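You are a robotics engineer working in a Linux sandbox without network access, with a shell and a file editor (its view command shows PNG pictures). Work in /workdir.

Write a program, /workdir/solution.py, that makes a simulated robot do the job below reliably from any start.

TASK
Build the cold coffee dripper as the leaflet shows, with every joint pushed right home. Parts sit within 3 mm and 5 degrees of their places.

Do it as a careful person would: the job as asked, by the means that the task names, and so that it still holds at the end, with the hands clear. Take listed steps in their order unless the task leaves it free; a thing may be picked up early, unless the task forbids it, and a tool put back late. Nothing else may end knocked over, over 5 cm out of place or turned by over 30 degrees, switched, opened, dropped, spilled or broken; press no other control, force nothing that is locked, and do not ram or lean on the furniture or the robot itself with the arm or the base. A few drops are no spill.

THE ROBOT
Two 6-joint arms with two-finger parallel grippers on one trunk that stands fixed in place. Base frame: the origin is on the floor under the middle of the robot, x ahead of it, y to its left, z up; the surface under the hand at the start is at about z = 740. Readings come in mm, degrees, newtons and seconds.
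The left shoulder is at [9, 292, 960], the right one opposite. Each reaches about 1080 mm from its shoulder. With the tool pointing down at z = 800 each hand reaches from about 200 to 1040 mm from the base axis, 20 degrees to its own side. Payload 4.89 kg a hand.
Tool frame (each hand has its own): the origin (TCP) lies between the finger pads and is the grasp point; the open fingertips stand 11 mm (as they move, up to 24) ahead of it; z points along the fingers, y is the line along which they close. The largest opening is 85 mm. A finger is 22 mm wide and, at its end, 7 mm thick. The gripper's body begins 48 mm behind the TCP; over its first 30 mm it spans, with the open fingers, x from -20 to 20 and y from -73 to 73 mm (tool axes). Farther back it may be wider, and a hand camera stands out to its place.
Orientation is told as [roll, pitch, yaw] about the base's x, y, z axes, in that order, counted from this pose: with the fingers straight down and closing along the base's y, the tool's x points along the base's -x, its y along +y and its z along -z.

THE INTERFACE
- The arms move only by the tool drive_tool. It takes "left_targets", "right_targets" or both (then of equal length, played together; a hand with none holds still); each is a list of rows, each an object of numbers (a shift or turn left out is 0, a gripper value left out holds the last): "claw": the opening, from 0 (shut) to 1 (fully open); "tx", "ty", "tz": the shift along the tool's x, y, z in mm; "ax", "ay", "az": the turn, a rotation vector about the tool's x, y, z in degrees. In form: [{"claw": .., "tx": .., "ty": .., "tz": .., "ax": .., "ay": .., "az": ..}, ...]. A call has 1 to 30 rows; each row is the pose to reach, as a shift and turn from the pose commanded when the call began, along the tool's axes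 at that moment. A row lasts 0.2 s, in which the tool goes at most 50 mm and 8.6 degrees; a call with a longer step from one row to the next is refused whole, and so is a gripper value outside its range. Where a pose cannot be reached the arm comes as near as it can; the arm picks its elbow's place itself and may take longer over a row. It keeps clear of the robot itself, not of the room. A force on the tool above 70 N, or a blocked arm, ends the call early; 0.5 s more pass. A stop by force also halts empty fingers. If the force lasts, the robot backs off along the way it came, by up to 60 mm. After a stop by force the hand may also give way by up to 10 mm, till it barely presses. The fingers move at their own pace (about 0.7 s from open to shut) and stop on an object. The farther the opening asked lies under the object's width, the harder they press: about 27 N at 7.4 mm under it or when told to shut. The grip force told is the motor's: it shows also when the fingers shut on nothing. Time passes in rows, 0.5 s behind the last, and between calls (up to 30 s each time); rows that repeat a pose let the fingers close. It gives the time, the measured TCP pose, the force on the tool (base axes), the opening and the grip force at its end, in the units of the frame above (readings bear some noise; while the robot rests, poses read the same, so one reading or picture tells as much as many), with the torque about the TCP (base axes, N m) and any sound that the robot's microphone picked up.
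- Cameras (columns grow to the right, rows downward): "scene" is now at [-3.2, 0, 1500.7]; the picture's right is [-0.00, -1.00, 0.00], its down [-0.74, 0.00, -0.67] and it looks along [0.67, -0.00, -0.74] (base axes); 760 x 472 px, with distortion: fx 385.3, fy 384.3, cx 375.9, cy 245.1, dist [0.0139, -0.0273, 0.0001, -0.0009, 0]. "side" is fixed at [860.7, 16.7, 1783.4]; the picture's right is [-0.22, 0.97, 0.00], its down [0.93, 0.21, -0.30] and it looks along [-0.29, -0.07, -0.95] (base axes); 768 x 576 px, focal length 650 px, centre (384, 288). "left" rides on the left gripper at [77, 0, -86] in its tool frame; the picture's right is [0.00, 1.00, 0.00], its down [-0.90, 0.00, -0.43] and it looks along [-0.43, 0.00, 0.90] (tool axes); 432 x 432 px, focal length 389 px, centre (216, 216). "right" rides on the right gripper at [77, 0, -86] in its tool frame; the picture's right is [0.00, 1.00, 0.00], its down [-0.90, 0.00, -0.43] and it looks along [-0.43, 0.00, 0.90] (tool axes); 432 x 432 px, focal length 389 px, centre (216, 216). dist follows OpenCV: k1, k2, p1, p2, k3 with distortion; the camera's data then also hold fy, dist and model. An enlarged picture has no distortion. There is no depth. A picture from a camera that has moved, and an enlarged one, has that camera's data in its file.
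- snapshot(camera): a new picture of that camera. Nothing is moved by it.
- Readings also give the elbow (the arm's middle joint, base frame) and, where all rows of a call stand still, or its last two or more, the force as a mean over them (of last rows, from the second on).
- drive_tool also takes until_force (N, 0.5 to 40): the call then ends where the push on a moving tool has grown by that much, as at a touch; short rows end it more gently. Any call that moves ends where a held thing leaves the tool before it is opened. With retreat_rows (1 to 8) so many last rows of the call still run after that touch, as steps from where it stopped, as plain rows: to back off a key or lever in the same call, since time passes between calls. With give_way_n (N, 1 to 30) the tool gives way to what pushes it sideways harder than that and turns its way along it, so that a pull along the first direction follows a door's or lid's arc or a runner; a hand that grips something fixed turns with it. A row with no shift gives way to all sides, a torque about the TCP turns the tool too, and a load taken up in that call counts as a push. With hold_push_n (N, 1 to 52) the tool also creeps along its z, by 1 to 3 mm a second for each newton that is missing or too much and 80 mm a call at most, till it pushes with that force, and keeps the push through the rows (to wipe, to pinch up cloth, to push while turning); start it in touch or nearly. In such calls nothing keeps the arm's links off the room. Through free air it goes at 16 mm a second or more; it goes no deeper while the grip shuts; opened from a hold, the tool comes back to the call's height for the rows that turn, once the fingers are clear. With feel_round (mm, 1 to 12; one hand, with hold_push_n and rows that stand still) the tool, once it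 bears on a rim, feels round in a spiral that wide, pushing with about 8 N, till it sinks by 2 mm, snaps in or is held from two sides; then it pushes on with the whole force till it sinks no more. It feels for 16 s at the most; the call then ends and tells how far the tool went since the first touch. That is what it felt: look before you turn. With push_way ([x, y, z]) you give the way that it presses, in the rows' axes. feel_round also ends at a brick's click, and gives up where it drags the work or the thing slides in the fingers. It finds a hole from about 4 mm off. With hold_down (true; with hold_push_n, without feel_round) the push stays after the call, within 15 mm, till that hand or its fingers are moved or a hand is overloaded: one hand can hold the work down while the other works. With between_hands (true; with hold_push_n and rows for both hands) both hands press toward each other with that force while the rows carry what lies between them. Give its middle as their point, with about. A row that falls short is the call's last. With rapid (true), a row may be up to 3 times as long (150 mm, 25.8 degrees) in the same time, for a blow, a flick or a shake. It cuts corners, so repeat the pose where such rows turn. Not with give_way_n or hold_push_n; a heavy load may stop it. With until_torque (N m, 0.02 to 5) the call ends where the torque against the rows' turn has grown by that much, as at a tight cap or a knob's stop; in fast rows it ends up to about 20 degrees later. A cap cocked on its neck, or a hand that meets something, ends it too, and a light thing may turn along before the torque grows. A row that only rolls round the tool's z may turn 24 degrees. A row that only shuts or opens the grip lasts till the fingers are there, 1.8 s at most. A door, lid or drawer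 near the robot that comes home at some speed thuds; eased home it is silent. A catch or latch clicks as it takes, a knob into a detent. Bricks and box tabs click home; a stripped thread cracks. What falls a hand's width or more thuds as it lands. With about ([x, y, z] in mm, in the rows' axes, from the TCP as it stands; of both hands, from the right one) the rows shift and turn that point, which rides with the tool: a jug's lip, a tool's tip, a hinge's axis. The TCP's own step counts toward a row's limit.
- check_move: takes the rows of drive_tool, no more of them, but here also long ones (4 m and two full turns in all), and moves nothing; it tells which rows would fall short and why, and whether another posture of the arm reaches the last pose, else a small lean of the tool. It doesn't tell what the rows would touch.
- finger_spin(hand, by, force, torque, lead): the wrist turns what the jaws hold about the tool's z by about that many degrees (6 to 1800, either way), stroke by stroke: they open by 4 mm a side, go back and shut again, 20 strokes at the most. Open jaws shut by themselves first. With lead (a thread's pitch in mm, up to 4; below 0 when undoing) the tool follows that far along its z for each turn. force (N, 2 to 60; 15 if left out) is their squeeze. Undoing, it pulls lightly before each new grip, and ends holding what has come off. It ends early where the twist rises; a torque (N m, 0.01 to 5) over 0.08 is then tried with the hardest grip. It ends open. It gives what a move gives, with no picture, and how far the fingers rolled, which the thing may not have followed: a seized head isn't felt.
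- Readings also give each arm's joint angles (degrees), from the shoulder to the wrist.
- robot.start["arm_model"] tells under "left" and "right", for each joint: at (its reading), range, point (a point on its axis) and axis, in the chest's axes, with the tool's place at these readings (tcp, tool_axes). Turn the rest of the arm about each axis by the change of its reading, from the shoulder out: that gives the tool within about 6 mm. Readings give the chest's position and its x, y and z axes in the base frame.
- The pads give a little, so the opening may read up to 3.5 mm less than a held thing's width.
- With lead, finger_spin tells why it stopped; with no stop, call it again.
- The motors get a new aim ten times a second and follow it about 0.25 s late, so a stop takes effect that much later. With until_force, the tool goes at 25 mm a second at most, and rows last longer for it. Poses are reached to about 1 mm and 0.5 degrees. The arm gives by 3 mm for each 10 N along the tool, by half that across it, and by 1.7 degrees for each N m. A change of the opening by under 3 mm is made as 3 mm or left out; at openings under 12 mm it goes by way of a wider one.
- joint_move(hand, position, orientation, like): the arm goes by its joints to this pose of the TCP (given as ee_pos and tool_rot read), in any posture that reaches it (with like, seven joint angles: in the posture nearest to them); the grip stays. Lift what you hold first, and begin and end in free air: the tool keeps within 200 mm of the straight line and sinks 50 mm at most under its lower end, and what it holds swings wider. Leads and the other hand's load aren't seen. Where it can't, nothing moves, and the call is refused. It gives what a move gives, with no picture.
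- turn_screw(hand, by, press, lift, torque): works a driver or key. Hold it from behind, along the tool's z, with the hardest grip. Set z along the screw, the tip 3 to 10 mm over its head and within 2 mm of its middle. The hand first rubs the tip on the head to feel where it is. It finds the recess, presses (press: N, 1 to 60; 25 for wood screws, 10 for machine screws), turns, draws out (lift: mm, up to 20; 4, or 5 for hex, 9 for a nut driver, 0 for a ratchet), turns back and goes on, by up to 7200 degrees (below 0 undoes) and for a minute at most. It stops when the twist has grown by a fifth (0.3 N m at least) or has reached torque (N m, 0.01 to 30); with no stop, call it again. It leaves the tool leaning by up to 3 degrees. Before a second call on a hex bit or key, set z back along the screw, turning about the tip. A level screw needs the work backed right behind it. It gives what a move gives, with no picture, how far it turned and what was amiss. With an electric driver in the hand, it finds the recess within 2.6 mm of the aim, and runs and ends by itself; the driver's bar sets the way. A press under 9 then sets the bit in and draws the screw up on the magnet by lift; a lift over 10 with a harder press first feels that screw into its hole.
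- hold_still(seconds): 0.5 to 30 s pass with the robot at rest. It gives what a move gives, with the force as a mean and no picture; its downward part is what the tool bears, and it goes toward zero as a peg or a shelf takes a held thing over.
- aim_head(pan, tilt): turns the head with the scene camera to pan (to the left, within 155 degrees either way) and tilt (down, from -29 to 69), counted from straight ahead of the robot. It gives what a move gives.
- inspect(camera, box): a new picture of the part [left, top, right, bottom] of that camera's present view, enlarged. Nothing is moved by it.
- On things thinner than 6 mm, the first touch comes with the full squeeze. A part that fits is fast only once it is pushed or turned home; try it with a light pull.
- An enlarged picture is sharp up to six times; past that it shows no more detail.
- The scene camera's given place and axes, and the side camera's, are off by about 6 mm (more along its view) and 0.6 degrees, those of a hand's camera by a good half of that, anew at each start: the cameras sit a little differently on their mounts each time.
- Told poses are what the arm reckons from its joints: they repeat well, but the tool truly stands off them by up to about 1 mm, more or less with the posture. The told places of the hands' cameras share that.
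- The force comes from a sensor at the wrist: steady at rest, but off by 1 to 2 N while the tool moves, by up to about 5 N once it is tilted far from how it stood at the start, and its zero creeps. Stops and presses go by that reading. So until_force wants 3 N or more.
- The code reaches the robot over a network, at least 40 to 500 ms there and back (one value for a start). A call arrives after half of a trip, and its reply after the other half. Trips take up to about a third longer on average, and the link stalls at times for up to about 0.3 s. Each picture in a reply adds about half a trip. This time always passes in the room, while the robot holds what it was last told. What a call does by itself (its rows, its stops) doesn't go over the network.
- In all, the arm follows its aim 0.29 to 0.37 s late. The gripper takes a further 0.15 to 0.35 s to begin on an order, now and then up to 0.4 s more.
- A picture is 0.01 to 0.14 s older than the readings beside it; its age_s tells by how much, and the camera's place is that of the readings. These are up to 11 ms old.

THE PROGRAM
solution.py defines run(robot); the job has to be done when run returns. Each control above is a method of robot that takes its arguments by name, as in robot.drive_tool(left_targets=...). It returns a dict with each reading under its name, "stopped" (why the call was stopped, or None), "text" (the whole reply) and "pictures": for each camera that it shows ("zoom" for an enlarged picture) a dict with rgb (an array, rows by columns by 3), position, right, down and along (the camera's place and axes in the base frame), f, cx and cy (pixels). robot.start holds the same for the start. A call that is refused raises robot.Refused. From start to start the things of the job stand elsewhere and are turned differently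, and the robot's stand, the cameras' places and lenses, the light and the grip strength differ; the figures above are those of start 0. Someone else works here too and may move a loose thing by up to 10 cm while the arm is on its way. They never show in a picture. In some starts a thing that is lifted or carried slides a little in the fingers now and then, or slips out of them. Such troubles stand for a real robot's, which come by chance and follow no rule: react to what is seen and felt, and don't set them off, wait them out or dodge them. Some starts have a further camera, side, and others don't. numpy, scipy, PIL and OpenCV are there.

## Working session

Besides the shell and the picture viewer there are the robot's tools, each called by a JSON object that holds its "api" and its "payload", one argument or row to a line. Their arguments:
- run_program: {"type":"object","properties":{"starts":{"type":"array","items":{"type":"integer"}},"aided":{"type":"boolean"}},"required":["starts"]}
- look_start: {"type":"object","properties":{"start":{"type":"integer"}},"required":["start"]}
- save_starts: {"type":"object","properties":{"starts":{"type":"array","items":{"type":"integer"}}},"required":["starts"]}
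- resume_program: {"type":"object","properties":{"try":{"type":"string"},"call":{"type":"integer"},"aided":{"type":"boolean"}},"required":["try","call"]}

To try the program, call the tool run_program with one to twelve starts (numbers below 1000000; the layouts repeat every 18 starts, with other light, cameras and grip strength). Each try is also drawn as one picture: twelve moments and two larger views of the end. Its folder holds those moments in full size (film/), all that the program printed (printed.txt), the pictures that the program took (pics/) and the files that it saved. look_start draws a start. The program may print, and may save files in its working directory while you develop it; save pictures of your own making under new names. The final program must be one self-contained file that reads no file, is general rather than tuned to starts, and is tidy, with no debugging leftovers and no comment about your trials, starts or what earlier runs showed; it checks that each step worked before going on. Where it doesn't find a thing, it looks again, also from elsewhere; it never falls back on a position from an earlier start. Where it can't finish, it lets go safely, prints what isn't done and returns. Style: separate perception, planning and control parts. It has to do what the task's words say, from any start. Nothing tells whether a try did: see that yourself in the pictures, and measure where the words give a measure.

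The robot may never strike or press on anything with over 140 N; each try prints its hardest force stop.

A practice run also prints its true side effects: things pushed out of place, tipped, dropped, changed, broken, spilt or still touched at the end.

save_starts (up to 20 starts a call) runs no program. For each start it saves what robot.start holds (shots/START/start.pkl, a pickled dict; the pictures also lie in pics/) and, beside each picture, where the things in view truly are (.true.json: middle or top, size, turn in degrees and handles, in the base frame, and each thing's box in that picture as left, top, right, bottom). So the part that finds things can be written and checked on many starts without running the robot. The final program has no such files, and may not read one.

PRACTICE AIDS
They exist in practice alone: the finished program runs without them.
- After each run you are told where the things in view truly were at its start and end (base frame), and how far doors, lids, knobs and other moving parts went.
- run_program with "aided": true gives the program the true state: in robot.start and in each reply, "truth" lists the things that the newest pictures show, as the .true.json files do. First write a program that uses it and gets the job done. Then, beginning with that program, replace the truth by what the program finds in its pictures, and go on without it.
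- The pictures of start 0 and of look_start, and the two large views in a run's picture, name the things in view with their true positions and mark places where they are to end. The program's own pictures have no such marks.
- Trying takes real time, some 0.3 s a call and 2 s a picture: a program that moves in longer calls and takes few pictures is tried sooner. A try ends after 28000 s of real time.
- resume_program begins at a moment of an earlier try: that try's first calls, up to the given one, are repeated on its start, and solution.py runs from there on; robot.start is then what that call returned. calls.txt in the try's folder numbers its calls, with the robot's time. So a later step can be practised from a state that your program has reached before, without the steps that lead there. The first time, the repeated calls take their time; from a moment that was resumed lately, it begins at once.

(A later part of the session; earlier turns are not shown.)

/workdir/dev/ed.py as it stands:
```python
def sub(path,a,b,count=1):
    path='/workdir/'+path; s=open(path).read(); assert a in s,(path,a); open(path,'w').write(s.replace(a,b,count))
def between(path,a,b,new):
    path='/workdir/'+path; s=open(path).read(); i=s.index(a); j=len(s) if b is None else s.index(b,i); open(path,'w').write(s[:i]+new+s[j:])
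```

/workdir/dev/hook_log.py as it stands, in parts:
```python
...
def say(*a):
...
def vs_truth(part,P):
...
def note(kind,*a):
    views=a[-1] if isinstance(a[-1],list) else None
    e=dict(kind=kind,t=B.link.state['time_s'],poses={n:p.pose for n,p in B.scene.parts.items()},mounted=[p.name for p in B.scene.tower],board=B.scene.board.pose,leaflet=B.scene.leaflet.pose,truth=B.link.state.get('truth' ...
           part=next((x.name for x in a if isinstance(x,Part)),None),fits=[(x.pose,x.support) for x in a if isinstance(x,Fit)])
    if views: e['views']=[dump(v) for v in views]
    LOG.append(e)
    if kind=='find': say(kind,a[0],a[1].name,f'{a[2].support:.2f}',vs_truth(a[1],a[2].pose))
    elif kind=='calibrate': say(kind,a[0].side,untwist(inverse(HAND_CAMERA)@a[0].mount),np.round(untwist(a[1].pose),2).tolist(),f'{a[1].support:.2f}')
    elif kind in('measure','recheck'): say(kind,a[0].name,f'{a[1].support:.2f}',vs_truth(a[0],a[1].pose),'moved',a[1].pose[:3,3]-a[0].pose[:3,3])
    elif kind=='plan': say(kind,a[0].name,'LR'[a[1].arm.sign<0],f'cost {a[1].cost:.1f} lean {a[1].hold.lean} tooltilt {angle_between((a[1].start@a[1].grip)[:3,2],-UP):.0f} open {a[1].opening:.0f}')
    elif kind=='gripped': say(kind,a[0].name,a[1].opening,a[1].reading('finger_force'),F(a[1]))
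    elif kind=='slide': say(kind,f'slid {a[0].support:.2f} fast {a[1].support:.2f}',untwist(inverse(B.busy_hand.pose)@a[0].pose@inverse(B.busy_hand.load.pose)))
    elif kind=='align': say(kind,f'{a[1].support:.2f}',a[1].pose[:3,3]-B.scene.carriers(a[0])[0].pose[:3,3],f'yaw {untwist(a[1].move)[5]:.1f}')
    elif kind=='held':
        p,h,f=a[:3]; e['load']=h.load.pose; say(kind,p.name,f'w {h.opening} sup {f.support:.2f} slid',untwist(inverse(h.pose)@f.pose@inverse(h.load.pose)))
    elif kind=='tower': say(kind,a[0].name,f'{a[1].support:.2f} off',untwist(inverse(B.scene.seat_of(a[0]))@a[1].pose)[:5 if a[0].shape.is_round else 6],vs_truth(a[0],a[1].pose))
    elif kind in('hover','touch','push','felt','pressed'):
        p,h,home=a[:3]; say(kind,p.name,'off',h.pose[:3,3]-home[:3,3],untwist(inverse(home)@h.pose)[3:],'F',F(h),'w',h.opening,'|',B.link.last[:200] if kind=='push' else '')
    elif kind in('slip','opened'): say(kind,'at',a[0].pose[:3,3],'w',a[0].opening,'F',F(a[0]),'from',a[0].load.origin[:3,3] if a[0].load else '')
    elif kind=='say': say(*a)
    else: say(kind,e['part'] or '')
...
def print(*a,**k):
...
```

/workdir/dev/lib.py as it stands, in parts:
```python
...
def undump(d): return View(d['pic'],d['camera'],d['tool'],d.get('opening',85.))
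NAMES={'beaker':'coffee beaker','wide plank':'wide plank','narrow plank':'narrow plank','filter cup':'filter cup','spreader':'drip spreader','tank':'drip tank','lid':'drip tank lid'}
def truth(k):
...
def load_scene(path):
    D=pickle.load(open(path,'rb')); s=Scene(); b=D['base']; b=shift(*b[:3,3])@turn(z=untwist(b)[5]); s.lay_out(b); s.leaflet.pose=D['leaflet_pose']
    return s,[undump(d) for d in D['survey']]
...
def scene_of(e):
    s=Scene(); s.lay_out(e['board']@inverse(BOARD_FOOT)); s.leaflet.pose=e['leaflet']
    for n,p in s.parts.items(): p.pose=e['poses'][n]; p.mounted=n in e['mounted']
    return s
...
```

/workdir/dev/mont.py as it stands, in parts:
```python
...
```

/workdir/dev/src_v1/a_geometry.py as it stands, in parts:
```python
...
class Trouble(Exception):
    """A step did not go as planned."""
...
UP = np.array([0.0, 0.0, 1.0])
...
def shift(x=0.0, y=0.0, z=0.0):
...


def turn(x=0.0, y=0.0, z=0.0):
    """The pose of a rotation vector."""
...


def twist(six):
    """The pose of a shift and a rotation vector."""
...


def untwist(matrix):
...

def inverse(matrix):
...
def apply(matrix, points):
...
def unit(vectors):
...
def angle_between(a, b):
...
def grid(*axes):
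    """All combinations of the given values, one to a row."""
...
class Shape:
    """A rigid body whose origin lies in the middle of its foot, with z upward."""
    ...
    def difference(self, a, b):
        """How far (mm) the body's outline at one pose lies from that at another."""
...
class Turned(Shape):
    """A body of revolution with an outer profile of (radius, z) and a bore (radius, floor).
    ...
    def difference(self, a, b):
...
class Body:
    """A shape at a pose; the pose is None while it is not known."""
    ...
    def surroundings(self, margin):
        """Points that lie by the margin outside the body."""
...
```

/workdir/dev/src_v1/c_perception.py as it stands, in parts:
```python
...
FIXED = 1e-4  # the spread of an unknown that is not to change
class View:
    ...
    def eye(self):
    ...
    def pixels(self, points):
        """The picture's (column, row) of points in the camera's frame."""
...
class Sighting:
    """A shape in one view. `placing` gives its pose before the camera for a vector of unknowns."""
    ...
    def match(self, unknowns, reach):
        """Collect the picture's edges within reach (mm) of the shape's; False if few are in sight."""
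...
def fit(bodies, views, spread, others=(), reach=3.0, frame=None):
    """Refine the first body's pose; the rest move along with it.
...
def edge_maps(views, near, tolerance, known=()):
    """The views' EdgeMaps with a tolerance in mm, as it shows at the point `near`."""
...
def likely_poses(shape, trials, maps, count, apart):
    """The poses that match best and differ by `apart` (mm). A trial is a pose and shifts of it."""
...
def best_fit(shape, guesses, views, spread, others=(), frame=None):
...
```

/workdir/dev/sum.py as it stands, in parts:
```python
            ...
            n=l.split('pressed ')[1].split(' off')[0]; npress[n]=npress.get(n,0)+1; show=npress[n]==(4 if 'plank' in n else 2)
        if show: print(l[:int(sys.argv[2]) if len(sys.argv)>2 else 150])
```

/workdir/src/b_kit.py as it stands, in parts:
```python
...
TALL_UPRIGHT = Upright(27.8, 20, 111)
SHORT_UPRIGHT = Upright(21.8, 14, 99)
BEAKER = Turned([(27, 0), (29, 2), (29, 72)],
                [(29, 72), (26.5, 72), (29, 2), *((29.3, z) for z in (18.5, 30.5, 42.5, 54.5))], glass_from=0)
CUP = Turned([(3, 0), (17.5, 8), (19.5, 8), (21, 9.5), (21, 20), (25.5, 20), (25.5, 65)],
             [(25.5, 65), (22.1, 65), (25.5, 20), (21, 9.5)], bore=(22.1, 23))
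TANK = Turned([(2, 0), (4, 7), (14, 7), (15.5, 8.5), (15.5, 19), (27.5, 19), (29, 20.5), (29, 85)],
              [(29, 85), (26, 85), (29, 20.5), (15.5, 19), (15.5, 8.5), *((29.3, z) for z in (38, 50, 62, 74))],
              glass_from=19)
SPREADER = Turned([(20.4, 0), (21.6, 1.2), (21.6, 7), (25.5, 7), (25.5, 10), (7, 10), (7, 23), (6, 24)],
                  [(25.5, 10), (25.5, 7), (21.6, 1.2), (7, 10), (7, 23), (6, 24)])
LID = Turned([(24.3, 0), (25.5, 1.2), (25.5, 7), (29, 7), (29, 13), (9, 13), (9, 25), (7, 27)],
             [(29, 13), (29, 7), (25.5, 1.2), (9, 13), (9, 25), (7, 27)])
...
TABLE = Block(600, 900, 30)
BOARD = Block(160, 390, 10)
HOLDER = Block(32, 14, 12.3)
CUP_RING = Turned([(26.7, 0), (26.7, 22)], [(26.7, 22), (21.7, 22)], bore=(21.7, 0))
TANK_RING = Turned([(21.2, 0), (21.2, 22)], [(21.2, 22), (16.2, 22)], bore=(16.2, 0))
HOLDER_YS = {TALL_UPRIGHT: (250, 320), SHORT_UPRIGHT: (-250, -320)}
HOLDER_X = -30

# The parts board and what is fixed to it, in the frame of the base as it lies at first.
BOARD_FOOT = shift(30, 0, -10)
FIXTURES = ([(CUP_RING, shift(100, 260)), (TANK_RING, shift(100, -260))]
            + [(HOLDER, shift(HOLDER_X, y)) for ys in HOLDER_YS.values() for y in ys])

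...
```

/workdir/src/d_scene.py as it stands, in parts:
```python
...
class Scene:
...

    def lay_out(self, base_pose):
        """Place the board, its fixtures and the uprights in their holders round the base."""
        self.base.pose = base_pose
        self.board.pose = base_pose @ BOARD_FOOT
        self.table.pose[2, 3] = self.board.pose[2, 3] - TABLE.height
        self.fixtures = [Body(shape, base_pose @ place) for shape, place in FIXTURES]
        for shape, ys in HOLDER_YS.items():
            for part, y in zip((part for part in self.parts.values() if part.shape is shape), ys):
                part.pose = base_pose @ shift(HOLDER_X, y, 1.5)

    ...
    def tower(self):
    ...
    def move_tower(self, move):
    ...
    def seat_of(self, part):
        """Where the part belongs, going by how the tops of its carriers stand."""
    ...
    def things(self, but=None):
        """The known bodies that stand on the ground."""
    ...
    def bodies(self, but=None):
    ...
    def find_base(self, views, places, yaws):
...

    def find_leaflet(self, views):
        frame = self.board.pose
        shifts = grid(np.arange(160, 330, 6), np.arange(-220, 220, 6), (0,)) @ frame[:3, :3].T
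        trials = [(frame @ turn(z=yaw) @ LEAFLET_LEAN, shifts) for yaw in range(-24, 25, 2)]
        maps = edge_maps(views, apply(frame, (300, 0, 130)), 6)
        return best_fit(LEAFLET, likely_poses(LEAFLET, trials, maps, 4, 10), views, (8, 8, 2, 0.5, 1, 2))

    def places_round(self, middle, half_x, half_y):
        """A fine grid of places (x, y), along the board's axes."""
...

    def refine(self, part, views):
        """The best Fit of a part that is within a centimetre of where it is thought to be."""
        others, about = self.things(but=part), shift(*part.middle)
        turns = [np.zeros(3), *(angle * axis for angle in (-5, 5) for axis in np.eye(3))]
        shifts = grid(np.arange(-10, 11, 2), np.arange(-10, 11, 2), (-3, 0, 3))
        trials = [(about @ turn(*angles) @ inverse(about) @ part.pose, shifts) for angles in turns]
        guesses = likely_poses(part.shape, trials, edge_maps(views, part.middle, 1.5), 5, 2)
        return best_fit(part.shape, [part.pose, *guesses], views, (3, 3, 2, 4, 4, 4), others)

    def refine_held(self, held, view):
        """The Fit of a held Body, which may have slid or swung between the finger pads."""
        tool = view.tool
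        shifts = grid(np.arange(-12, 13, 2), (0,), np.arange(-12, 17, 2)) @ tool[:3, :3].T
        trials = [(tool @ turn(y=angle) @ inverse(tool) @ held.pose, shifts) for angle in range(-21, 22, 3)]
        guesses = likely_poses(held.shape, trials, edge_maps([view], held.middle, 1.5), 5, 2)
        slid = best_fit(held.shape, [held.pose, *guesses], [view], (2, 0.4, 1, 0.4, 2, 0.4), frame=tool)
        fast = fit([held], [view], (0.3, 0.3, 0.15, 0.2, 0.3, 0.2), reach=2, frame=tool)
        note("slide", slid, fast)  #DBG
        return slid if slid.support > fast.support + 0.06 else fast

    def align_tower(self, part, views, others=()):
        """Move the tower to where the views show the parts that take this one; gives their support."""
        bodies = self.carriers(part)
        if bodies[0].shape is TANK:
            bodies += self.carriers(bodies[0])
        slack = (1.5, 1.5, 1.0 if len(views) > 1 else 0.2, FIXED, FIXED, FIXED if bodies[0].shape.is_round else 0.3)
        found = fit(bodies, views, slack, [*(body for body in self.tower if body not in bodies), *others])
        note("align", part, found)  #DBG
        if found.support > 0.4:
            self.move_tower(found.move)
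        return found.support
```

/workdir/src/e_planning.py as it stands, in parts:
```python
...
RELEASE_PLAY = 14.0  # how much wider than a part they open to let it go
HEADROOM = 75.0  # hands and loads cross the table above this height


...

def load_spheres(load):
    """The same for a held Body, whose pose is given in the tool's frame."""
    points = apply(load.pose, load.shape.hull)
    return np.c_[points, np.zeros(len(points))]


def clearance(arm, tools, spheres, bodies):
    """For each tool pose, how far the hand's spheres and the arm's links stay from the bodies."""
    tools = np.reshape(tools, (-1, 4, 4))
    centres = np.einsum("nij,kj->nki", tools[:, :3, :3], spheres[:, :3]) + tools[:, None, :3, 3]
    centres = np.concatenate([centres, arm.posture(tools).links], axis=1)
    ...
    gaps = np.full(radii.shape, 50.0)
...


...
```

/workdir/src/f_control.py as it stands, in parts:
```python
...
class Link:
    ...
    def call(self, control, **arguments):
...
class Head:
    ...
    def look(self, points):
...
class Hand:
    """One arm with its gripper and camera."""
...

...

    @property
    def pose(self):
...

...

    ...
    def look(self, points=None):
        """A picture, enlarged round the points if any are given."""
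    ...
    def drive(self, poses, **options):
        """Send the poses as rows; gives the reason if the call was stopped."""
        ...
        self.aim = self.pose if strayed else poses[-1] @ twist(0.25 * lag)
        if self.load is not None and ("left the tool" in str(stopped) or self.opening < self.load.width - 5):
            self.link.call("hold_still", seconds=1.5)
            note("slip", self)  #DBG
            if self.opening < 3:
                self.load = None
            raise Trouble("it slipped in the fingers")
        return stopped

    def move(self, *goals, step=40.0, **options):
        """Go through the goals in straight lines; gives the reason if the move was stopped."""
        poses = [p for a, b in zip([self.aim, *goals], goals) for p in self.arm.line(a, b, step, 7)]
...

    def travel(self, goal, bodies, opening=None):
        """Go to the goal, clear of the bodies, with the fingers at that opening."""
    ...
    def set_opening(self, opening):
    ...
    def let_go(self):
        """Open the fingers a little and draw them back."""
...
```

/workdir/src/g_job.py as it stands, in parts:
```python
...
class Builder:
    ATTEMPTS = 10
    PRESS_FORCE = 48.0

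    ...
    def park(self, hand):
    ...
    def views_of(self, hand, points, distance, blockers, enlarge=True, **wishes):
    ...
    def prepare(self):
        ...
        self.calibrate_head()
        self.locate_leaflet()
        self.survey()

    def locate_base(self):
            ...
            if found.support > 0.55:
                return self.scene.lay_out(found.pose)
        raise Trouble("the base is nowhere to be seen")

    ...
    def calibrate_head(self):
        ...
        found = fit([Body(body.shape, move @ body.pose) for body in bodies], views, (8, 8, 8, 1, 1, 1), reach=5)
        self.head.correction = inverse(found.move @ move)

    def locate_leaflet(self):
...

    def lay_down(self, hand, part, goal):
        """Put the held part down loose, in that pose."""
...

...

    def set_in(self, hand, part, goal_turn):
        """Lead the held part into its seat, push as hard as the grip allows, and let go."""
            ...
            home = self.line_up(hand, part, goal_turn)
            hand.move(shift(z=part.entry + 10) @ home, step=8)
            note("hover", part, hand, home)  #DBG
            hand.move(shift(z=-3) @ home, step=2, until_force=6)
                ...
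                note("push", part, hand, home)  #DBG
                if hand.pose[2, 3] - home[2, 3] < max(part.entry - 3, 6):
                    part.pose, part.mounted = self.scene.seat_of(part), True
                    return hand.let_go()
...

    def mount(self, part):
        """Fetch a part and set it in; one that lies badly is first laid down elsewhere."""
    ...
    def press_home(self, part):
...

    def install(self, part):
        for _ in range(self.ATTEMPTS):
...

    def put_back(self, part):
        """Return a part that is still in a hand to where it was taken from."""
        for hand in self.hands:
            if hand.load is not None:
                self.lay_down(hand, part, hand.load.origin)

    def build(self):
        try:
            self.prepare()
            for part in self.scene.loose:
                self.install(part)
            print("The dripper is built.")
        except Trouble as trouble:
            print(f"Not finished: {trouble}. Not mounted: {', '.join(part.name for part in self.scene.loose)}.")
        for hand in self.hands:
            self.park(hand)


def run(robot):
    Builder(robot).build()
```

```bash
cd /workdir && cat > dev/t17.py <<'EOF'
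exec(open('/workdir/dev/lib.py').read())
for run in sorted(glob.glob('runs/00[89]_start*')+glob.glob('runs/012_start*')):
    k=int(run.split('start')[1]); T=truth(k); L=pickle.load(open(run+'/log.pkl','rb')); seen=set()
    for e in L:
        if e['kind']=='gripped': seen.add(NAMES.get(e['part']))
        for t in e['truth'] or []:
            if t['name'] in T and t['name'] not in seen and 'upright' not in t['name']:
                d=np.array(t['centre'])-T[t['name']]['centre']
                if np.linalg.norm(d)>5: print(run,e['t'],e['kind'],e['part'],t['name'],d); seen.add(t['name'])
EOF
python3 dev/t17.py
cat > dev/t18.py <<'EOF'
exec(open('/workdir/dev/lib.py').read())
# per-circle offsets of round shapes over all logged close views
for name,shape in (('beaker',BEAKER),('tank',TANK),('filter cup',CUP),('lid',LID),('spreader',SPREADER)):
    data=[]
    for run in sorted(glob.glob('runs/012_start*')):
        for e in pickle.load(open(run+'/log.pkl','rb')):
            if e['part']==name and e['kind'] in('measure','tower') and e['fits'][0][1]>0.75-0.1*(name=='beaker'):
                s=scene_of(e); o=[b for b in s.things() if b is not s.parts[name]]
                for d in e['views']: data.append((undump(d),e['fits'][0][0],o))
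    print(name,len(data))
    for (r0,z0) in shape.circles:
        drs,dzs=np.arange(-1.5,1.51,0.25),np.arange(-2,2.01,0.5); S=np.zeros((len(drs),len(dzs)));n=0
        for v,P,o in data:
            sh=Shape(29,29,72,circles=[(r0,z0)]); sh.hides=shape.hides
            s=Sighting(sh,v,lambda x: inverse(v.camera)@P@twist(x),o)
            if not s.match(np.zeros(6),3): continue
            rad=unit(s.points*(1,1,0)); pl=inverse(v.camera)@P
            gr=np.sum((v.pixels(apply(pl,s.points+rad))-s.pixels)*s.normals,axis=1); gz=np.sum((v.pixels(apply(pl,s.points+UP))-s.pixels)*s.normals,axis=1)
            for i,dr in enumerate(drs):
                for j,dz in enumerate(dzs):
                    S[i,j]+=(s.weights*np.exp(-0.5*((s.offsets-(dr*gr+dz*gz)[:,None])/(0.3*s.scale))**2)).max(axis=1).mean()
            n+=1
        i,j=np.unravel_index(S.argmax(),S.shape); print('  ',(r0,z0),f'now {S[6,4]/max(n,1):.2f} best {S.max()/max(n,1):.2f} at dr {drs[i]} dz {dzs[j]}')
EOF
OMP_NUM_THREADS=1 python3 dev/t18.py
```

```text
beaker 42
   (29, 72) now 0.52 best 0.52 at dr 0.0 dz 0.0
   (26.5, 72) now 0.25 best 0.50 at dr 1.0 dz 1.0
   (29, 2) now 0.38 best 0.40 at dr 0.0 dz -0.5
   (29.3, 18.5) now 0.58 best 0.58 at dr 0.0 dz 0.0
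   (29.3, 30.5) now 0.57 best 0.57 at dr 0.0 dz 0.0
   (29.3, 42.5) now 0.57 best 0.57 at dr 0.0 dz 0.0
   (29.3, 54.5) now 0.59 best 0.59 at dr 0.0 dz 0.0
tank 46
   (29, 85) now 0.57 best 0.57 at dr 0.0 dz 0.0
   (26, 85) now 0.44 best 0.52 at dr 1.5 dz 1.0
   (29, 20.5) now 0.42 best 0.43 at dr 0.25 dz 0.5
   (15.5, 19) now 0.66 best 0.66 at dr 0.0 dz 0.0
   (15.5, 8.5) now 0.37 best 0.42 at dr 0.0 dz 0.5
   (29.3, 38) now 0.55 best 0.63 at dr 0.0 dz -0.5
   (29.3, 50) now 0.58 best 0.61 at dr 0.0 dz -0.5
   (29.3, 62) now 0.63 best 0.63 at dr 0.0 dz 0.0
   (29.3, 74) now 0.66 best 0.66 at dr 0.0 dz 0.0
filter cup 48
   (25.5, 65) now 0.70 best 0.70 at dr 0.0 dz 0.0
   (22.1, 65) now 0.82 best 0.82 at dr 0.0 dz 0.0
   (25.5, 20) now 0.57 best 0.59 at dr 0.0 dz 0.5
   (21, 9.5) now 0.40 best 0.67 at dr -0.25 dz 0.5
lid 48
   (29, 13) now 0.83 best 0.83 at dr 0.0 dz 0.0
   (29, 7) now 0.64 best 0.64 at dr 0.0 dz 0.0
   (25.5, 1.2) now 0.79 best 0.85 at dr -0.25 dz 0.0
   (9, 13) now 0.79 best 0.79 at dr 0.0 dz 0.0
   (9, 25) now 0.80 best 0.80 at dr 0.0 dz 0.0
   (7, 27) now 0.79 best 0.79 at dr 0.0 dz 0.0
spreader 52
   (25.5, 10) now 0.84 best 0.84 at dr 0.0 dz 0.0
   (25.5, 7) now 0.77 best 0.77 at dr 0.0 dz 0.0
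   (21.6, 1.2) now 0.86 best 0.86 at dr 0.0 dz 0.0
   (7, 10) now 0.00 best 0.00 at dr -1.5 dz -2.0
   (7, 23) now 0.81 best 0.81 at dr 0.0 dz 0.0
   (6, 24) now 0.81 best 0.81 at dr 0.0 dz 0.0
```

```bash
cd /workdir && python3 - <<'EOF'
exec(open('/workdir/dev/ed.py').read())
p='src/b_kit.py'
between(p,'BEAKER = Turned','SPREADER = Turned','''GRADUATION = 12  # the rings on the glass vessels lie this far apart
BEAKER = Turned([(27, 0), (29, 2), (29, 72)],
                [(29, 72), (26, 72), (29, 2), *((29.3, 18.5 + GRADUATION * i) for i in range(4))], glass_from=0)
CUP = Turned([(3, 0), (17.5, 8), (19.5, 8), (21, 10), (21, 20), (25.5, 20), (25.5, 65)],
             [(25.5, 65), (22.1, 65), (25.5, 20), (21, 10)], bore=(22.1, 23))
TANK = Turned([(2, 0), (4, 7), (14, 7), (15.5, 8.5), (15.5, 19), (27.5, 19), (29, 20.5), (29, 85)],
              [(29, 85), (26, 85), (29, 20.5), (15.5, 19), (15.5, 8.5),
               *((29.3, 37.8 + GRADUATION * i) for i in range(4))], glass_from=19)
''')
sub(p,"BOARD_FOOT = shift(30, 0, -10)\nFIXTURES = ([(CUP_RING, shift(100, 260)), (TANK_RING, shift(100, -260))]\n            + [(HOLDER, shift(HOLDER_X, y)) for ys in HOLDER_YS.values() for y in ys])",
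"""FIXTURES = ([(CUP_RING, shift(70, 260, 10)), (TANK_RING, shift(70, -260, 10))]
            + [(HOLDER, place) for places in HOLDERS.values() for place in places])""")
sub(p,"HOLDER_YS = {TALL_UPRIGHT: (250, 320), SHORT_UPRIGHT: (-250, -320)}\nHOLDER_X = -30\n\n# The parts board and what is fixed to it, in the frame of the base as it lies at first.\n",
"""
# The parts board's layout, in its own frame.
BASE_ON_BOARD = shift(-30, 0, 10)
HOLDERS = {TALL_UPRIGHT: [shift(-60, y, 10) for y in (250, 320)],
           SHORT_UPRIGHT: [shift(-60, y, 10) for y in (-250, -320)]}
""")
p='src/d_scene.py'
between(p,'    def lay_out','    @property','''    def lay_out(self, board_pose):
        """Place the board with its fixtures, and expect the uprights in their holders."""
        self.board.pose = board_pose
        self.table.pose[2, 3] = board_pose[2, 3] - TABLE.height
        self.fixtures = [Body(shape, board_pose @ place) for shape, place in FIXTURES]
        for shape, places in HOLDERS.items():
            for part, place in zip((part for part in self.loose if part.shape is shape), places):
                part.pose = board_pose @ place @ shift(z=1.5)

    def put_base(self, base_pose):
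        """Place the base, and expect the board round it."""
        self.base.pose = base_pose
        self.lay_out(base_pose @ inverse(BASE_ON_BOARD))

''')
sub(p,'''    def find_leaflet''','''    def find_board(self, views):
        """The board's Fit with its fixtures, wherever on it the base has been put."""
        shifts = grid(np.arange(-120, 121, 4), np.arange(-120, 121, 4), (0,))
        trials = [(shift(*self.board.pose[:3, 3]) @ turn(z=yaw), shifts) for yaw in np.arange(-12, 12.1, 0.75)]
        guesses = likely_poses(BOARD, trials, edge_maps(views, self.board.middle, 4), 4, 10)
        fits = [fit([Body(BOARD, guess), *(Body(shape, guess @ place) for shape, place in FIXTURES)], views,
                    (5, 5, FIXED, FIXED, FIXED, 1), reach=5) for guess in (self.board.pose, *guesses)]
        return max(fits, key=lambda found: found.support)

    def find_leaflet''')
between(p,'    def refine(self','    def align_tower','''    def refine(self, part, views):
        """The best Fit of a part that is within a centimetre of where it is thought to be."""
        shape, others, about, spread = part.shape, self.things(but=part), shift(*part.middle), (3, 3, 2, 4, 4, 4)
        turns = [np.zeros(3), *(angle * axis for angle in (-5, 5) for axis in np.eye(3))]
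        shifts = grid(np.arange(-10, 11, 2), np.arange(-10, 11, 2), (-6, -3, 0, 3, 6))
        trials = [(about @ turn(*angles) @ inverse(about) @ part.pose, shifts) for angles in turns]
        guesses = likely_poses(shape, trials, edge_maps(views, part.middle, 1.5), 5, 2)
        found = best_fit(shape, [part.pose, *guesses], views, spread, others)
        if shape in (BEAKER, TANK):
            found = best_fit(shape, [found.pose @ shift(z=GRADUATION * i) for i in (0, -1, 1)], views, spread, others)
        return found

    def refine_held(self, held, view):
        """The Fit of a held Body, which may have slid or swung between the finger pads."""
        tool = view.tool
        shifts = grid(np.arange(-20, 21, 2), (0,), np.arange(-12, 41, 2)) @ tool[:3, :3].T
        trials = [(tool @ turn(y=angle) @ inverse(tool) @ held.pose, shifts) for angle in range(-30, 31, 3)]
        guesses = likely_poses(held.shape, trials, edge_maps([view], held.middle, 1.5), 8, 2)
        slid = best_fit(held.shape, [held.pose, *guesses], [view], (2, 0.4, 1, 0.4, 2, 0.4), frame=tool)
        fast = fit([held], [view], (0.3, 0.3, 0.15, 0.2, 0.3, 0.2), reach=2, frame=tool)
        note("slide", slid, fast)  #DBG
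        return slid if slid.support > fast.support + 0.04 else fast

''')
p='src/e_planning.py'
between(p,'def load_spheres','def clearance','''def load_spheres(load):
    """The same for a held Body, whose pose is given in the tool's frame, with room for it to slide."""
    points = np.vstack([apply(shift(z=slide) @ load.pose, load.shape.hull) for slide in (0, SLIDE_ROOM)])
    return np.c_[points, np.zeros(len(points))]


''')
sub(p,"HEADROOM = 75.0  # hands and loads cross the table above this height\n","HEADROOM = 60.0  # hands and loads keep clear of anything this high, known or not\nSLIDE_ROOM = 20.0\n")
p='src/f_control.py'
between(p,'        if self.load is not None and ("left the tool"','    def move(self','''        if self.load is not None and ("left the tool" in str(stopped) or self.opening < self.load.width - 5):
            self.link.call("hold_still", seconds=1.5)
            note("slip", self)  #DBG
            self.load.width = self.opening
            if self.opening < 5:
                self.load = None
                raise Trouble("it slipped out of the fingers")
        return stopped

''')
p='src/g_job.py'
sub(p,"return self.scene.lay_out(found.pose)","return self.scene.put_base(found.pose)")
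sub(p,"        scene.lay_out(found.pose)\n","        scene.put_base(found.pose)\n")
sub(p,'''        self.head.correction = inverse(found.move @ move)
''','''        self.head.correction = inverse(found.move @ move) @ self.head.correction

    def locate_board(self):
        scene = self.scene
        found = scene.find_board([self.head.look(scene.board.surroundings(120))])
        note("board", found)  #DBG
        if BOARD.difference(found.pose, scene.board.pose) > 10:
            scene.lay_out(found.pose)

    def relocate_tower(self):
        """Look whether someone has moved the base, and follow it if so."""
        scene, base = self.scene, self.scene.base
        self.park(self.busy_hand)
        views = [self.head.look(base.surroundings(130))]
        yaws = untwist(base.pose)[5] + np.arange(-45, 46, 3)
        found = scene.find_base(views, scene.places_round(base.middle, 120, 120), yaws)
        here = fit([base], views, (2, 2, 1, FIXED, FIXED, 1), scene.things(but=base))
        note("relocate", found, here)  #DBG
        if found.support > max(here.support + 0.2, 0.5):
            scene.move_tower(found.pose @ inverse(base.pose))
''')
sub(p,"        self.locate_leaflet()\n","        self.locate_board()\n        self.locate_leaflet()\n")
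between(p,'    def lay_down','    def set_in','''    def measure_load(self, hand, part):
        """Look how the part lies in the fingers; gives the view and how far it has slid."""
        view = hand.look()
        held = Body(part.shape, view.tool @ hand.load.pose)
        found = self.scene.refine_held(held, view)
        note("held", part, hand, found, [view])  #DBG
        if found.support < 0.4:
            return view, np.inf
        hand.load.pose = inverse(view.tool) @ found.pose
        return view, part.shape.difference(found.pose, held.pose)

    def lay_down(self, hand, part, goal):
        """Put the held part down loose, in that pose."""
        hand.travel(shift(z=45) @ goal @ inverse(hand.load.pose), self.scene.bodies())
        self.measure_load(hand, part)
        tool = goal @ inverse(hand.load.pose)
        if not hand.move(shift(z=35) @ tool, step=4, until_force=4):
            hand.move(shift(z=-5) @ tool, step=4, until_force=4)
        part.pose = hand.pose @ hand.load.pose
        hand.let_go()

    def line_up(self, hand, part, goal_turn):
        """Bring the held part over its seat and measure both; gives the tool's pose with the part home."""
        scene, seat_sought = self.scene, False

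        def home():
            return scene.seat_of(part) @ goal_turn @ inverse(hand.load.pose)

        for _ in range(4):
            hand.travel(shift(z=part.entry + 38) @ home(), scene.bodies())
            view, slide = self.measure_load(hand, part)
            if slide < 3:
                held = Body(part.shape, view.tool @ hand.load.pose)
                if scene.align_tower(part, [view], [held]) > 0.4 or seat_sought:
                    return home()
                self.relocate_tower()
                seat_sought = True
        raise Trouble("it cannot be made out in the fingers")

''')
sub(p,"            hand.move(shift(z=part.entry + 10) @ home, step=8)\n","            hand.move(shift(z=part.entry + 14) @ home, step=8)\n")
sub(p,"part.pose, part.mounted = self.scene.seat_of(part), True","part.pose, part.mounted = shift(z=height) @ self.scene.seat_of(part), True")
sub(p,"                if hand.pose[2, 3] - home[2, 3] < max(part.entry - 3, 6):\n","                height = hand.pose[2, 3] - home[2, 3]\n                if height < max(part.entry - 3, 6):\n")
sub(p,"shift(z=height) @ self.scene.seat_of(part)","shift(z=max(height, 0)) @ self.scene.seat_of(part)")
between(p,'    def install(self',None,'''    def put_back(self, part):
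        """Return a part that is still in a hand to where it was taken from."""
        for hand in self.hands:
            if hand.load is not None:
                self.lay_down(hand, part, hand.load.origin)

    def install(self, part):
        self.put_back(part)
        if not part.mounted:
            self.mount(part)
        self.press_home(part)

    # ---- The whole job

    def inspect_dripper(self):
        """The names of the parts that are seen out of their places in the finished dripper."""
        scene = self.scene
        points = np.vstack([part.surroundings(5) for part in scene.tower])
        views = self.views_of(self.busy_hand, points, 360, [], count=3, slant=52)
        scene.move_tower(fit([scene.base], views, (2, 2, 1, FIXED, FIXED, 0.5), scene.things(but=scene.base)).move)
        astray = []
        for part in scene.tower[1:]:
            found = fit([part], views, (2, 2, 1, 1, 1, 1), scene.things(but=part))
            off = np.linalg.norm(apply(found.pose - scene.base.pose @ part.seat, part.shape.middle))
            note("final", part, found, off, views if part.name == "lid" else None)  #DBG
            if found.support < 0.3 or off > 3 or angle_between(found.pose[:3, 2], UP) > 5:
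                astray.append(part.name)
        return astray

    def build(self):
        undone = self.scene.loose
        try:
            persist("the survey", self.prepare, attempts=3)
            while undone:
                persist(f"the {undone[0].name}", lambda: self.install(undone[0]), attempts=10)
                undone.pop(0)
            astray = self.inspect_dripper()
            print(f"Built, but seen out of place: {', '.join(astray)}." if astray else "The dripper is built.")
        except Trouble as trouble:
            print(f"Stopped: {trouble}. Not done: {', '.join(part.name for part in undone) or 'the last look'}.")
        for hand in self.hands:
            try:
                if hand.load is not None:
                    self.lay_down(hand, undone[0], hand.load.origin)
                self.park(hand)
            except Trouble as trouble:
                print(f"The {hand.side} hand could not be cleared: {trouble}.")


def persist(name, step, attempts):
    """Do a step, beginning it anew whenever it goes wrong."""
    for _ in range(attempts):
        try:
            return step()
        except Trouble as trouble:
            print(f"Trouble with {name}: {trouble}.")
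    raise Trouble(f"gave up on {name}")


def run(robot):
    Builder(robot).build()
''')
sub(p,"    ATTEMPTS = 10\n","")
p='dev/hook_log.py'
sub(p,"    elif kind=='say'","""    elif kind=='final': say(kind,a[0].name,f'{a[1].support:.2f} off {a[2]:.1f}',vs_truth(a[0],a[1].pose))
    elif kind=='board': say(kind,f'{a[0].support:.2f}',untwist(inverse(B.scene.board.pose)@a[0].pose))
    elif kind=='relocate': say(kind,f'{a[0].support:.2f} here {a[1].support:.2f}',untwist(inverse(B.scene.base.pose)@a[0].pose))
    elif kind=='say'""")
p='dev/lib.py'
sub(p,"s.lay_out(b);","s.put_base(b);"); sub(p,"s.lay_out(e['board']@inverse(BOARD_FOOT))","s.lay_out(e['board'])")
sub('dev/sum.py',"        if show:","        if k=='final': show=num(r' (\\d\\.\\d\\d) ')<0.5 or num(r'off (\\S+)')>2\n        if k in('relocate','DROP','FAKE'): show=True\n        if k=='board': show=num(r' (\\d\\.\\d\\d) ')<0.5\n        if show:")
EOF
cat > dev/hook_drop.py <<'EOF'
# stress test of the recovery: the test itself drops parts and falsifies beliefs
_take=Builder.take; DROPPED=set(); RNG=None
def take(self,part,plan):
    global RNG
    if RNG is None: RNG=np.random.default_rng(int(abs(self.scene.base.pose[0,3])*1000))
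    h=_take(self,part,plan)
    if part.name not in DROPPED and RNG.random()<0.75:
        DROPPED.add(part.name)
        way=unit((self.scene.base.middle-h.pose[:3,3])*(1,1,0))*RNG.uniform(0,50); up=RNG.uniform(15,110)
        if isinstance(part.shape,Upright): way=way+RNG.normal(0,6,3)*(1,1,0)
        h.move(shift(z=up)@h.aim,shift(*way[:2],up)@h.aim@turn(*RNG.normal(0,5,2),0))
        say('DROP',part.name,f'up {up+35:.0f}',way)
        w=h.opening; h.set_opening(w+8); h.move(shift(z=80)@h.aim) if h.load is None else Hand.drive(h,[h.aim]) 
        L=h.load; h.load=None; h.move(shift(z=50)@h.aim); h.set_opening(0)
        raise Trouble('test drop')
    DROPPED.add(part.name)
    return h
Builder.take=take
EOF
python3 dev/build.py log drop
```

```text
(no output)
```

{"api": "run_program", "payload": {
  "starts": [5,6,8,10,11,14],
  "aided": true
}}

```text
start 5: the program ran to its end; ended at 702 s after 295 calls; force stops 0; side effects: none; picture: runs/013_start5/film.png
truly, at the start (base frame, mm): dripper base middle [696.0, 85.0, 761.0], turned -93.0 degrees; coffee beaker middle [572.0, 49.0, 786.0], turned 168.0 degrees; tall upright middle [680.0, 336.0, 807.0], turned -93.0 degrees; tall upright middle [684.0, 406.0, 807.0], turned -93.0 degrees; wide plank middle [860.0, 242.0, 756.0], turned 75.0 degrees; short upright middle [652.0, -163.0, 801.0], turned -93.0 degrees; short upright middle [648.0, -233.0, 801.0], turned -93.0 degrees; narrow plank middle [828.0, -12.0, 756.0], turned 140.0 degrees; filter cup middle [754.0, 393.0, 782.0], turned -102.0 degrees; drip spreader middle [732.0, -232.0, 762.0], turned 60.0 degrees; drip tank middle [840.0, -160.0, 792.0], turned 146.0 degrees; drip tank lid middle [863.0, 102.0, 763.0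], turned 151.0 degrees; coffee dripper parts board middle [726.0, 83.0, 756.0], turned -93.0 degrees; coffee dripper leaflet middle [1028.0, 188.0, 873.0], turned -90.0 degrees
truly, at the end (base frame, mm): dripper base middle [696.0, 85.0, 761.0], turned -93.0 degrees; coffee beaker middle [697.0, 84.0, 802.0], turned 172.0 degrees; tall upright middle [693.0, 23.0, 816.0], turned -93.0 degrees; tall upright middle [751.0, 362.0, 790.0], turned -90.0 degrees; wide plank middle [860.0, 242.0, 756.0], turned 75.0 degrees; short upright middle [652.0, -163.0, 801.0], turned -93.0 degrees; short upright middle [648.0, -233.0, 801.0], turned -93.0 degrees; narrow plank middle [828.0, -12.0, 756.0], turned 140.0 degrees; filter cup middle [754.0, 393.0, 782.0], turned -103.0 degrees; drip spreader middle [732.0, -232.0, 762.0], turned 60.0 degrees; drip tank middle [840.0, -160.0, 792.0], turned 146.0 degrees; drip tank lid middle [863.0, 102.0, 763.0], turned 151.0 degrees
Trouble with the right tall upright: test drop.
Trouble with the left tall upright: test drop.
Trouble with the left tall upright: it is nowhere to be seen.
Trouble with the left tall upright: it cannot be gripped where it lies.
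Trouble with the left tall upright: it cannot be gripped where it lies.
Trouble with the left tall upright: it cannot be gripped where it lies.
Trouble with the left tall upright: it cannot be gripped where it lies.
Trouble with the left tall upright: it cannot be gripped where it lies.
Trouble with the left tall upright: it cannot be gripped where it lies.
Trouble with the left tall upright: it cannot be gripped where it lies.
Trouble with the left tall upright: it cannot be gripped where it lies.
Stopped: gave up on the left tall upright. Not done: left tall upright, wide plank, filter cup, spreader, left short upright, right short upright, narrow plank, tank, lid.

start 6: the program ran to its end; ended at 742 s after 261 calls; force stops 0; side effects: none; picture: runs/013_start6/film.png
truly, at the start (base frame, mm): dripper base middle [485.0, -97.0, 761.0], turned -87.0 degrees; coffee beaker middle [396.0, 58.0, 786.0], turned -81.0 degrees; tall upright middle [443.0, 151.0, 807.0], turned -87.0 degrees; tall upright middle [440.0, 221.0, 807.0], turned -87.0 degrees; wide plank middle [620.0, 27.0, 756.0], turned -92.0 degrees; short upright middle [466.0, -348.0, 801.0], turned -87.0 degrees; short upright middle [469.0, -418.0, 801.0], turned -87.0 degrees; narrow plank middle [474.0, -251.0, 756.0], turned 178.0 degrees; filter cup middle [521.0, 182.0, 782.0], turned -12.0 degrees; drip spreader middle [682.0, -431.0, 762.0], turned 146.0 degrees; drip tank middle [401.0, -348.0, 792.0], turned -88.0 degrees; drip tank lid middle [367.0, -105.0, 763.0], turned -2.0 degrees; coffee dripper parts board middle [515.0, -96.0, 756.0], turned -87.0 degrees; coffee dripper leaflet middle [844.0, -19.0, 873.0], turned -100.0 degrees
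truly, at the end (base frame, mm): dripper base middle [485.0, -97.0, 761.0], turned -87.0 degrees; coffee beaker middle [330.0, 7.0, 775.0], turned -76.0 degrees; tall upright middle [443.0, 151.0, 807.0], turned -87.0 degrees; tall upright middle [440.0, 221.0, 807.0], turned -87.0 degrees; wide plank middle [620.0, 27.0, 756.0], turned -92.0 degrees; short upright middle [466.0, -348.0, 801.0], turned -87.0 degrees; short upright middle [469.0, -418.0, 801.0], turned -87.0 degrees; narrow plank middle [474.0, -251.0, 756.0], turned 178.0 degrees; filter cup middle [521.0, 182.0, 782.0], turned -12.0 degrees; drip spreader middle [682.0, -431.0, 762.0], turned 146.0 degrees; drip tank middle [401.0, -348.0, 792.0], turned -88.0 degrees; drip tank lid middle [367.0, -105.0, 763.0], turned -2.0 degrees
Trouble with the beaker: test drop.
Trouble with the beaker: the fingers missed it.
Trouble with the beaker: the fingers missed it.
Trouble with the beaker: the fingers missed it.
Trouble with the beaker: the fingers missed it.
Trouble with the beaker: the fingers missed it.
Trouble with the beaker: the fingers missed it.
Trouble with the beaker: the fingers missed it.
Trouble with the beaker: the fingers missed it.
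Trouble with the beaker: the fingers missed it.
Stopped: gave up on the beaker. Not done: beaker, right tall upright, left tall upright, wide plank, filter cup, spreader, left short upright, right short upright, narrow plank, tank, lid.

start 8: the program ran to its end; ended at 1848 s after 776 calls; force stops 0; side effects: none; picture: runs/013_start8/film.png
truly, at the start (base frame, mm): dripper base middle [597.0, 71.0, 761.0], turned -92.0 degrees; coffee beaker middle [578.0, 260.0, 786.0], turned 148.0 degrees; tall upright middle [575.0, 321.0, 807.0], turned -92.0 degrees; tall upright middle [576.0, 392.0, 807.0], turned -91.0 degrees; wide plank middle [725.0, 167.0, 756.0], turned -92.0 degrees; short upright middle [560.0, -178.0, 801.0], turned -92.0 degrees; short upright middle [558.0, -248.0, 801.0], turned -92.0 degrees; narrow plank middle [728.0, -61.0, 756.0], turned 24.0 degrees; filter cup middle [638.0, 364.0, 779.0], turned -138.0 degrees; drip spreader middle [467.0, -163.0, 762.0], turned -115.0 degrees; drip tank middle [739.0, -247.0, 792.0], turned 33.0 degrees; drip tank lid middle [459.0, 78.0, 761.0], turned 166.0 degrees; coffee dripper parts board middle [627.0, 70.0, 756.0], turned -92.0 degrees; coffee dripper leaflet middle [948.0, 70.0, 873.0], turned -98.0 degrees
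truly, at the end (base frame, mm): dripper base middle [598.0, 71.0, 761.0], turned -92.0 degrees; coffee beaker middle [598.0, 70.0, 802.0], turned 129.0 degrees; tall upright middle [596.0, 9.0, 816.0], turned -92.0 degrees; tall upright middle [526.0, 386.0, 763.0], turned -2.0 degrees; wide plank middle [725.0, 167.0, 756.0], turned -92.0 degrees; short upright middle [561.0, -178.0, 801.0], turned -92.0 degrees; short upright middle [559.0, -248.0, 801.0], turned -92.0 degrees; narrow plank middle [728.0, -61.0, 756.0], turned 24.0 degrees; filter cup middle [652.0, 385.0, 778.0], turned -133.0 degrees; drip spreader middle [467.0, -163.0, 762.0], turned -115.0 degrees; drip tank middle [739.0, -248.0, 792.0], turned 33.0 degrees; drip tank lid middle [458.0, 78.0, 761.0], turned 166.0 degrees
Trouble with the beaker: test drop.
Trouble with the right tall upright: test drop.
Trouble with the left tall upright: test drop.
Trouble with the left tall upright: it is nowhere to be seen.
Trouble with the left tall upright: it is nowhere to be seen.
Trouble with the left tall upright: it is nowhere to be seen.
Trouble with the left tall upright: it is nowhere to be seen.
Trouble with the left tall upright: it is nowhere to be seen.
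Trouble with the left tall upright: it is nowhere to be seen.
Trouble with the left tall upright: it is nowhere to be seen.
Trouble with the left tall upright: it is nowhere to be seen.
Trouble with the left tall upright: it is nowhere to be seen.
Stopped: gave up on the left tall upright. Not done: left tall upright, wide plank, filter cup, spreader, left short upright, right short upright, narrow plank, tank, lid.

start 10: the program ran to its end; ended at 551 s after 214 calls; force stops 0; side effects: none; picture: runs/013_start10/film.png
truly, at the start (base frame, mm): dripper base middle [693.0, 16.0, 761.0], turned -89.0 degrees; coffee beaker middle [571.0, 219.0, 786.0], turned -12.0 degrees; tall upright middle [660.0, 266.0, 807.0], turned -89.0 degrees; tall upright middle [659.0, 336.0, 807.0], turned -89.0 degrees; wide plank middle [856.0, 184.0, 756.0], turned 107.0 degrees; short upright middle [665.0, -234.0, 801.0], turned -89.0 degrees; short upright middle [666.0, -304.0, 801.0], turned -89.0 degrees; narrow plank middle [841.0, -41.0, 756.0], turned -14.0 degrees; filter cup middle [639.0, 480.0, 765.0], turned -178.0 degrees; drip spreader middle [581.0, -220.0, 762.0], turned 117.0 degrees; drip tank middle [751.0, -270.0, 792.0], turned 113.0 degrees; drip tank lid middle [575.0, 83.0, 763.0], turned -124.0 degrees; coffee dripper parts board middle [723.0, 16.0, 756.0], turned -89.0 degrees
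truly, at the end (base frame, mm): dripper base middle [693.0, 16.0, 761.0], turned -89.0 degrees; coffee beaker middle [693.0, 15.0, 802.0], turned 11.0 degrees; tall upright middle [747.0, 232.0, 778.0], turned -89.0 degrees; tall upright middle [659.0, 336.0, 807.0], turned -89.0 degrees; wide plank middle [856.0, 184.0, 756.0], turned 107.0 degrees; short upright middle [665.0, -234.0, 801.0], turned -89.0 degrees; short upright middle [666.0, -304.0, 801.0], turned -89.0 degrees; narrow plank middle [841.0, -41.0, 756.0], turned -14.0 degrees; filter cup middle [639.0, 480.0, 765.0], turned -178.0 degrees; drip spreader middle [581.0, -220.0, 762.0], turned 117.0 degrees; drip tank middle [752.0, -270.0, 792.0], turned 113.0 degrees; drip tank lid middle [575.0, 83.0, 763.0], turned -124.0 degrees
Trouble with the beaker: test drop.
Trouble with the right tall upright: test drop.
Trouble with the right tall upright: it cannot be gripped where it lies.
Trouble with the right tall upright: it cannot be gripped where it lies.
Trouble with the right tall upright: it cannot be gripped where it lies.
Trouble with the right tall upright: it cannot be gripped where it lies.
Trouble with the right tall upright: it cannot be gripped where it lies.
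Trouble with the right tall upright: it cannot be gripped where it lies.
Trouble with the right tall upright: it cannot be gripped where it lies.
Trouble with the right tall upright: it cannot be gripped where it lies.
Trouble with the right tall upright: it cannot be gripped where it lies.
Stopped: gave up on the right tall upright. Not done: right tall upright, left tall upright, wide plank, filter cup, spreader, left short upright, right short upright, narrow plank, tank, lid.

start 11: the program ran to its end; ended at 511 s after 199 calls; force stops 0; side effects: none; picture: runs/013_start11/film.png
truly, at the start (base frame, mm): dripper base middle [599.0, -15.0, 761.0], turned -91.0 degrees; coffee beaker middle [489.0, 13.0, 786.0], turned 116.0 degrees; tall upright middle [574.0, 236.0, 807.0], turned -91.0 degrees; tall upright middle [576.0, 306.0, 807.0], turned -91.0 degrees; wide plank middle [746.0, -35.0, 756.0], turned -63.0 degrees; short upright middle [563.0, -264.0, 801.0], turned -91.0 degrees; short upright middle [562.0, -334.0, 801.0], turned -91.0 degrees; narrow plank middle [785.0, -342.0, 755.0], turned 167.0 degrees; filter cup middle [478.0, 306.0, 782.0], turned 8.0 degrees; drip spreader middle [636.0, -333.0, 762.0], turned -93.0 degrees; drip tank middle [477.0, -296.0, 792.0], turned 109.0 degrees; drip tank lid middle [476.0, -158.0, 763.0], turned 112.0 degrees; coffee dripper parts board middle [629.0, -15.0, 756.0], turned -91.0 degrees; coffee dripper leaflet middle [966.0, 79.0, 873.0], turned -90.0 degrees
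truly, at the end (base frame, mm): dripper base middle [599.0, -14.0, 761.0], turned -91.0 degrees; coffee beaker middle [599.0, -14.0, 802.0], turned -170.0 degrees; tall upright middle [574.0, 236.0, 807.0], turned -91.0 degrees; tall upright middle [576.0, 306.0, 807.0], turned -91.0 degrees; wide plank middle [746.0, -35.0, 756.0], turned -63.0 degrees; short upright middle [563.0, -264.0, 801.0], turned -91.0 degrees; short upright middle [562.0, -334.0, 801.0], turned -91.0 degrees; narrow plank middle [786.0, -342.0, 755.0], turned 167.0 degrees; filter cup middle [478.0, 306.0, 782.0], turned 8.0 degrees; drip spreader middle [636.0, -333.0, 762.0], turned -93.0 degrees; drip tank middle [477.0, -296.0, 792.0], turned 109.0 degrees; drip tank lid middle [476.0, -158.0, 763.0], turned 112.0 degrees
Trouble with the beaker: test drop.
Trouble with the beaker: the fingers did not find its top where it was seen.
Trouble with the beaker: the fingers did not find its top where it was seen.
Trouble with the beaker: the fingers did not find its top where it was seen.
Trouble with the beaker: the fingers did not find its top where it was seen.
Trouble with the beaker: the fingers did not find its top where it was seen.
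Trouble with the beaker: the fingers did not find its top where it was seen.
Trouble with the beaker: the fingers did not find its top where it was seen.
Trouble with the beaker: the fingers did not find its top where it was seen.
Trouble with the beaker: the fingers did not find its top where it was seen.
Stopped: gave up on the beaker. Not done: beaker, right tall upright, left tall upright, wide plank, filter cup, spreader, left short upright, right short upright, narrow plank, tank, lid.

start 14: the program ran to its end; ended at 619 s after 272 calls; force stops 0; side effects: none; picture: runs/013_start14/film.png
truly, at the start (base frame, mm): dripper base middle [588.0, 25.0, 761.0], turned -92.0 degrees; coffee beaker middle [700.0, -28.0, 786.0], turned 31.0 degrees; tall upright middle [565.0, 275.0, 807.0], turned -92.0 degrees; tall upright middle [567.0, 345.0, 807.0], turned -92.0 degrees; wide plank middle [673.0, 194.0, 756.0], turned -174.0 degrees; short upright middle [552.0, -224.0, 801.0], turned -92.0 degrees; short upright middle [550.0, -294.0, 801.0], turned -92.0 degrees; narrow plank middle [770.0, -177.0, 756.0], turned 93.0 degrees; filter cup middle [487.0, 343.0, 782.0], turned 107.0 degrees; drip spreader middle [467.0, -287.0, 762.0], turned 78.0 degrees; drip tank middle [753.0, -320.0, 792.0], turned -95.0 degrees; drip tank lid middle [593.0, -136.0, 763.0], turned 6.0 degrees; coffee dripper parts board middle [618.0, 24.0, 756.0], turned -92.0 degrees
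truly, at the end (base frame, mm): dripper base middle [589.0, 25.0, 761.0], turned -91.0 degrees; coffee beaker middle [589.0, 24.0, 802.0], turned -86.0 degrees; tall upright middle [488.0, 252.0, 778.0], turned -90.0 degrees; tall upright middle [567.0, 345.0, 807.0], turned -92.0 degrees; wide plank middle [673.0, 194.0, 756.0], turned -174.0 degrees; short upright middle [552.0, -224.0, 801.0], turned -92.0 degrees; short upright middle [550.0, -294.0, 801.0], turned -92.0 degrees; narrow plank middle [770.0, -177.0, 756.0], turned 93.0 degrees; filter cup middle [487.0, 342.0, 782.0], turned 107.0 degrees; drip spreader middle [467.0, -287.0, 762.0], turned 78.0 degrees; drip tank middle [753.0, -320.0, 792.0], turned -95.0 degrees; drip tank lid middle [593.0, -136.0, 763.0], turned 6.0 degrees
Trouble with the beaker: test drop.
Trouble with the beaker: it is nowhere to be seen.
Trouble with the right tall upright: test drop.
Trouble with the right tall upright: it cannot be gripped where it lies.
Trouble with the right tall upright: it cannot be gripped where it lies.
Trouble with the right tall upright: it cannot be gripped where it lies.
Trouble with the right tall upright: it cannot be gripped where it lies.
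Trouble with the right tall upright: it cannot be gripped where it lies.
Trouble with the right tall upright: it cannot be gripped where it lies.
Trouble with the right tall upright: it cannot be gripped where it lies.
Trouble with the right tall upright: it cannot be gripped where it lies.
Trouble with the right tall upright: it cannot be gripped where it lies.
Stopped: gave up on the right tall upright. Not done: right tall upright, left tall upright, wide plank, filter cup, spreader, left short upright, right short upright, narrow plank, tank, lid.
```

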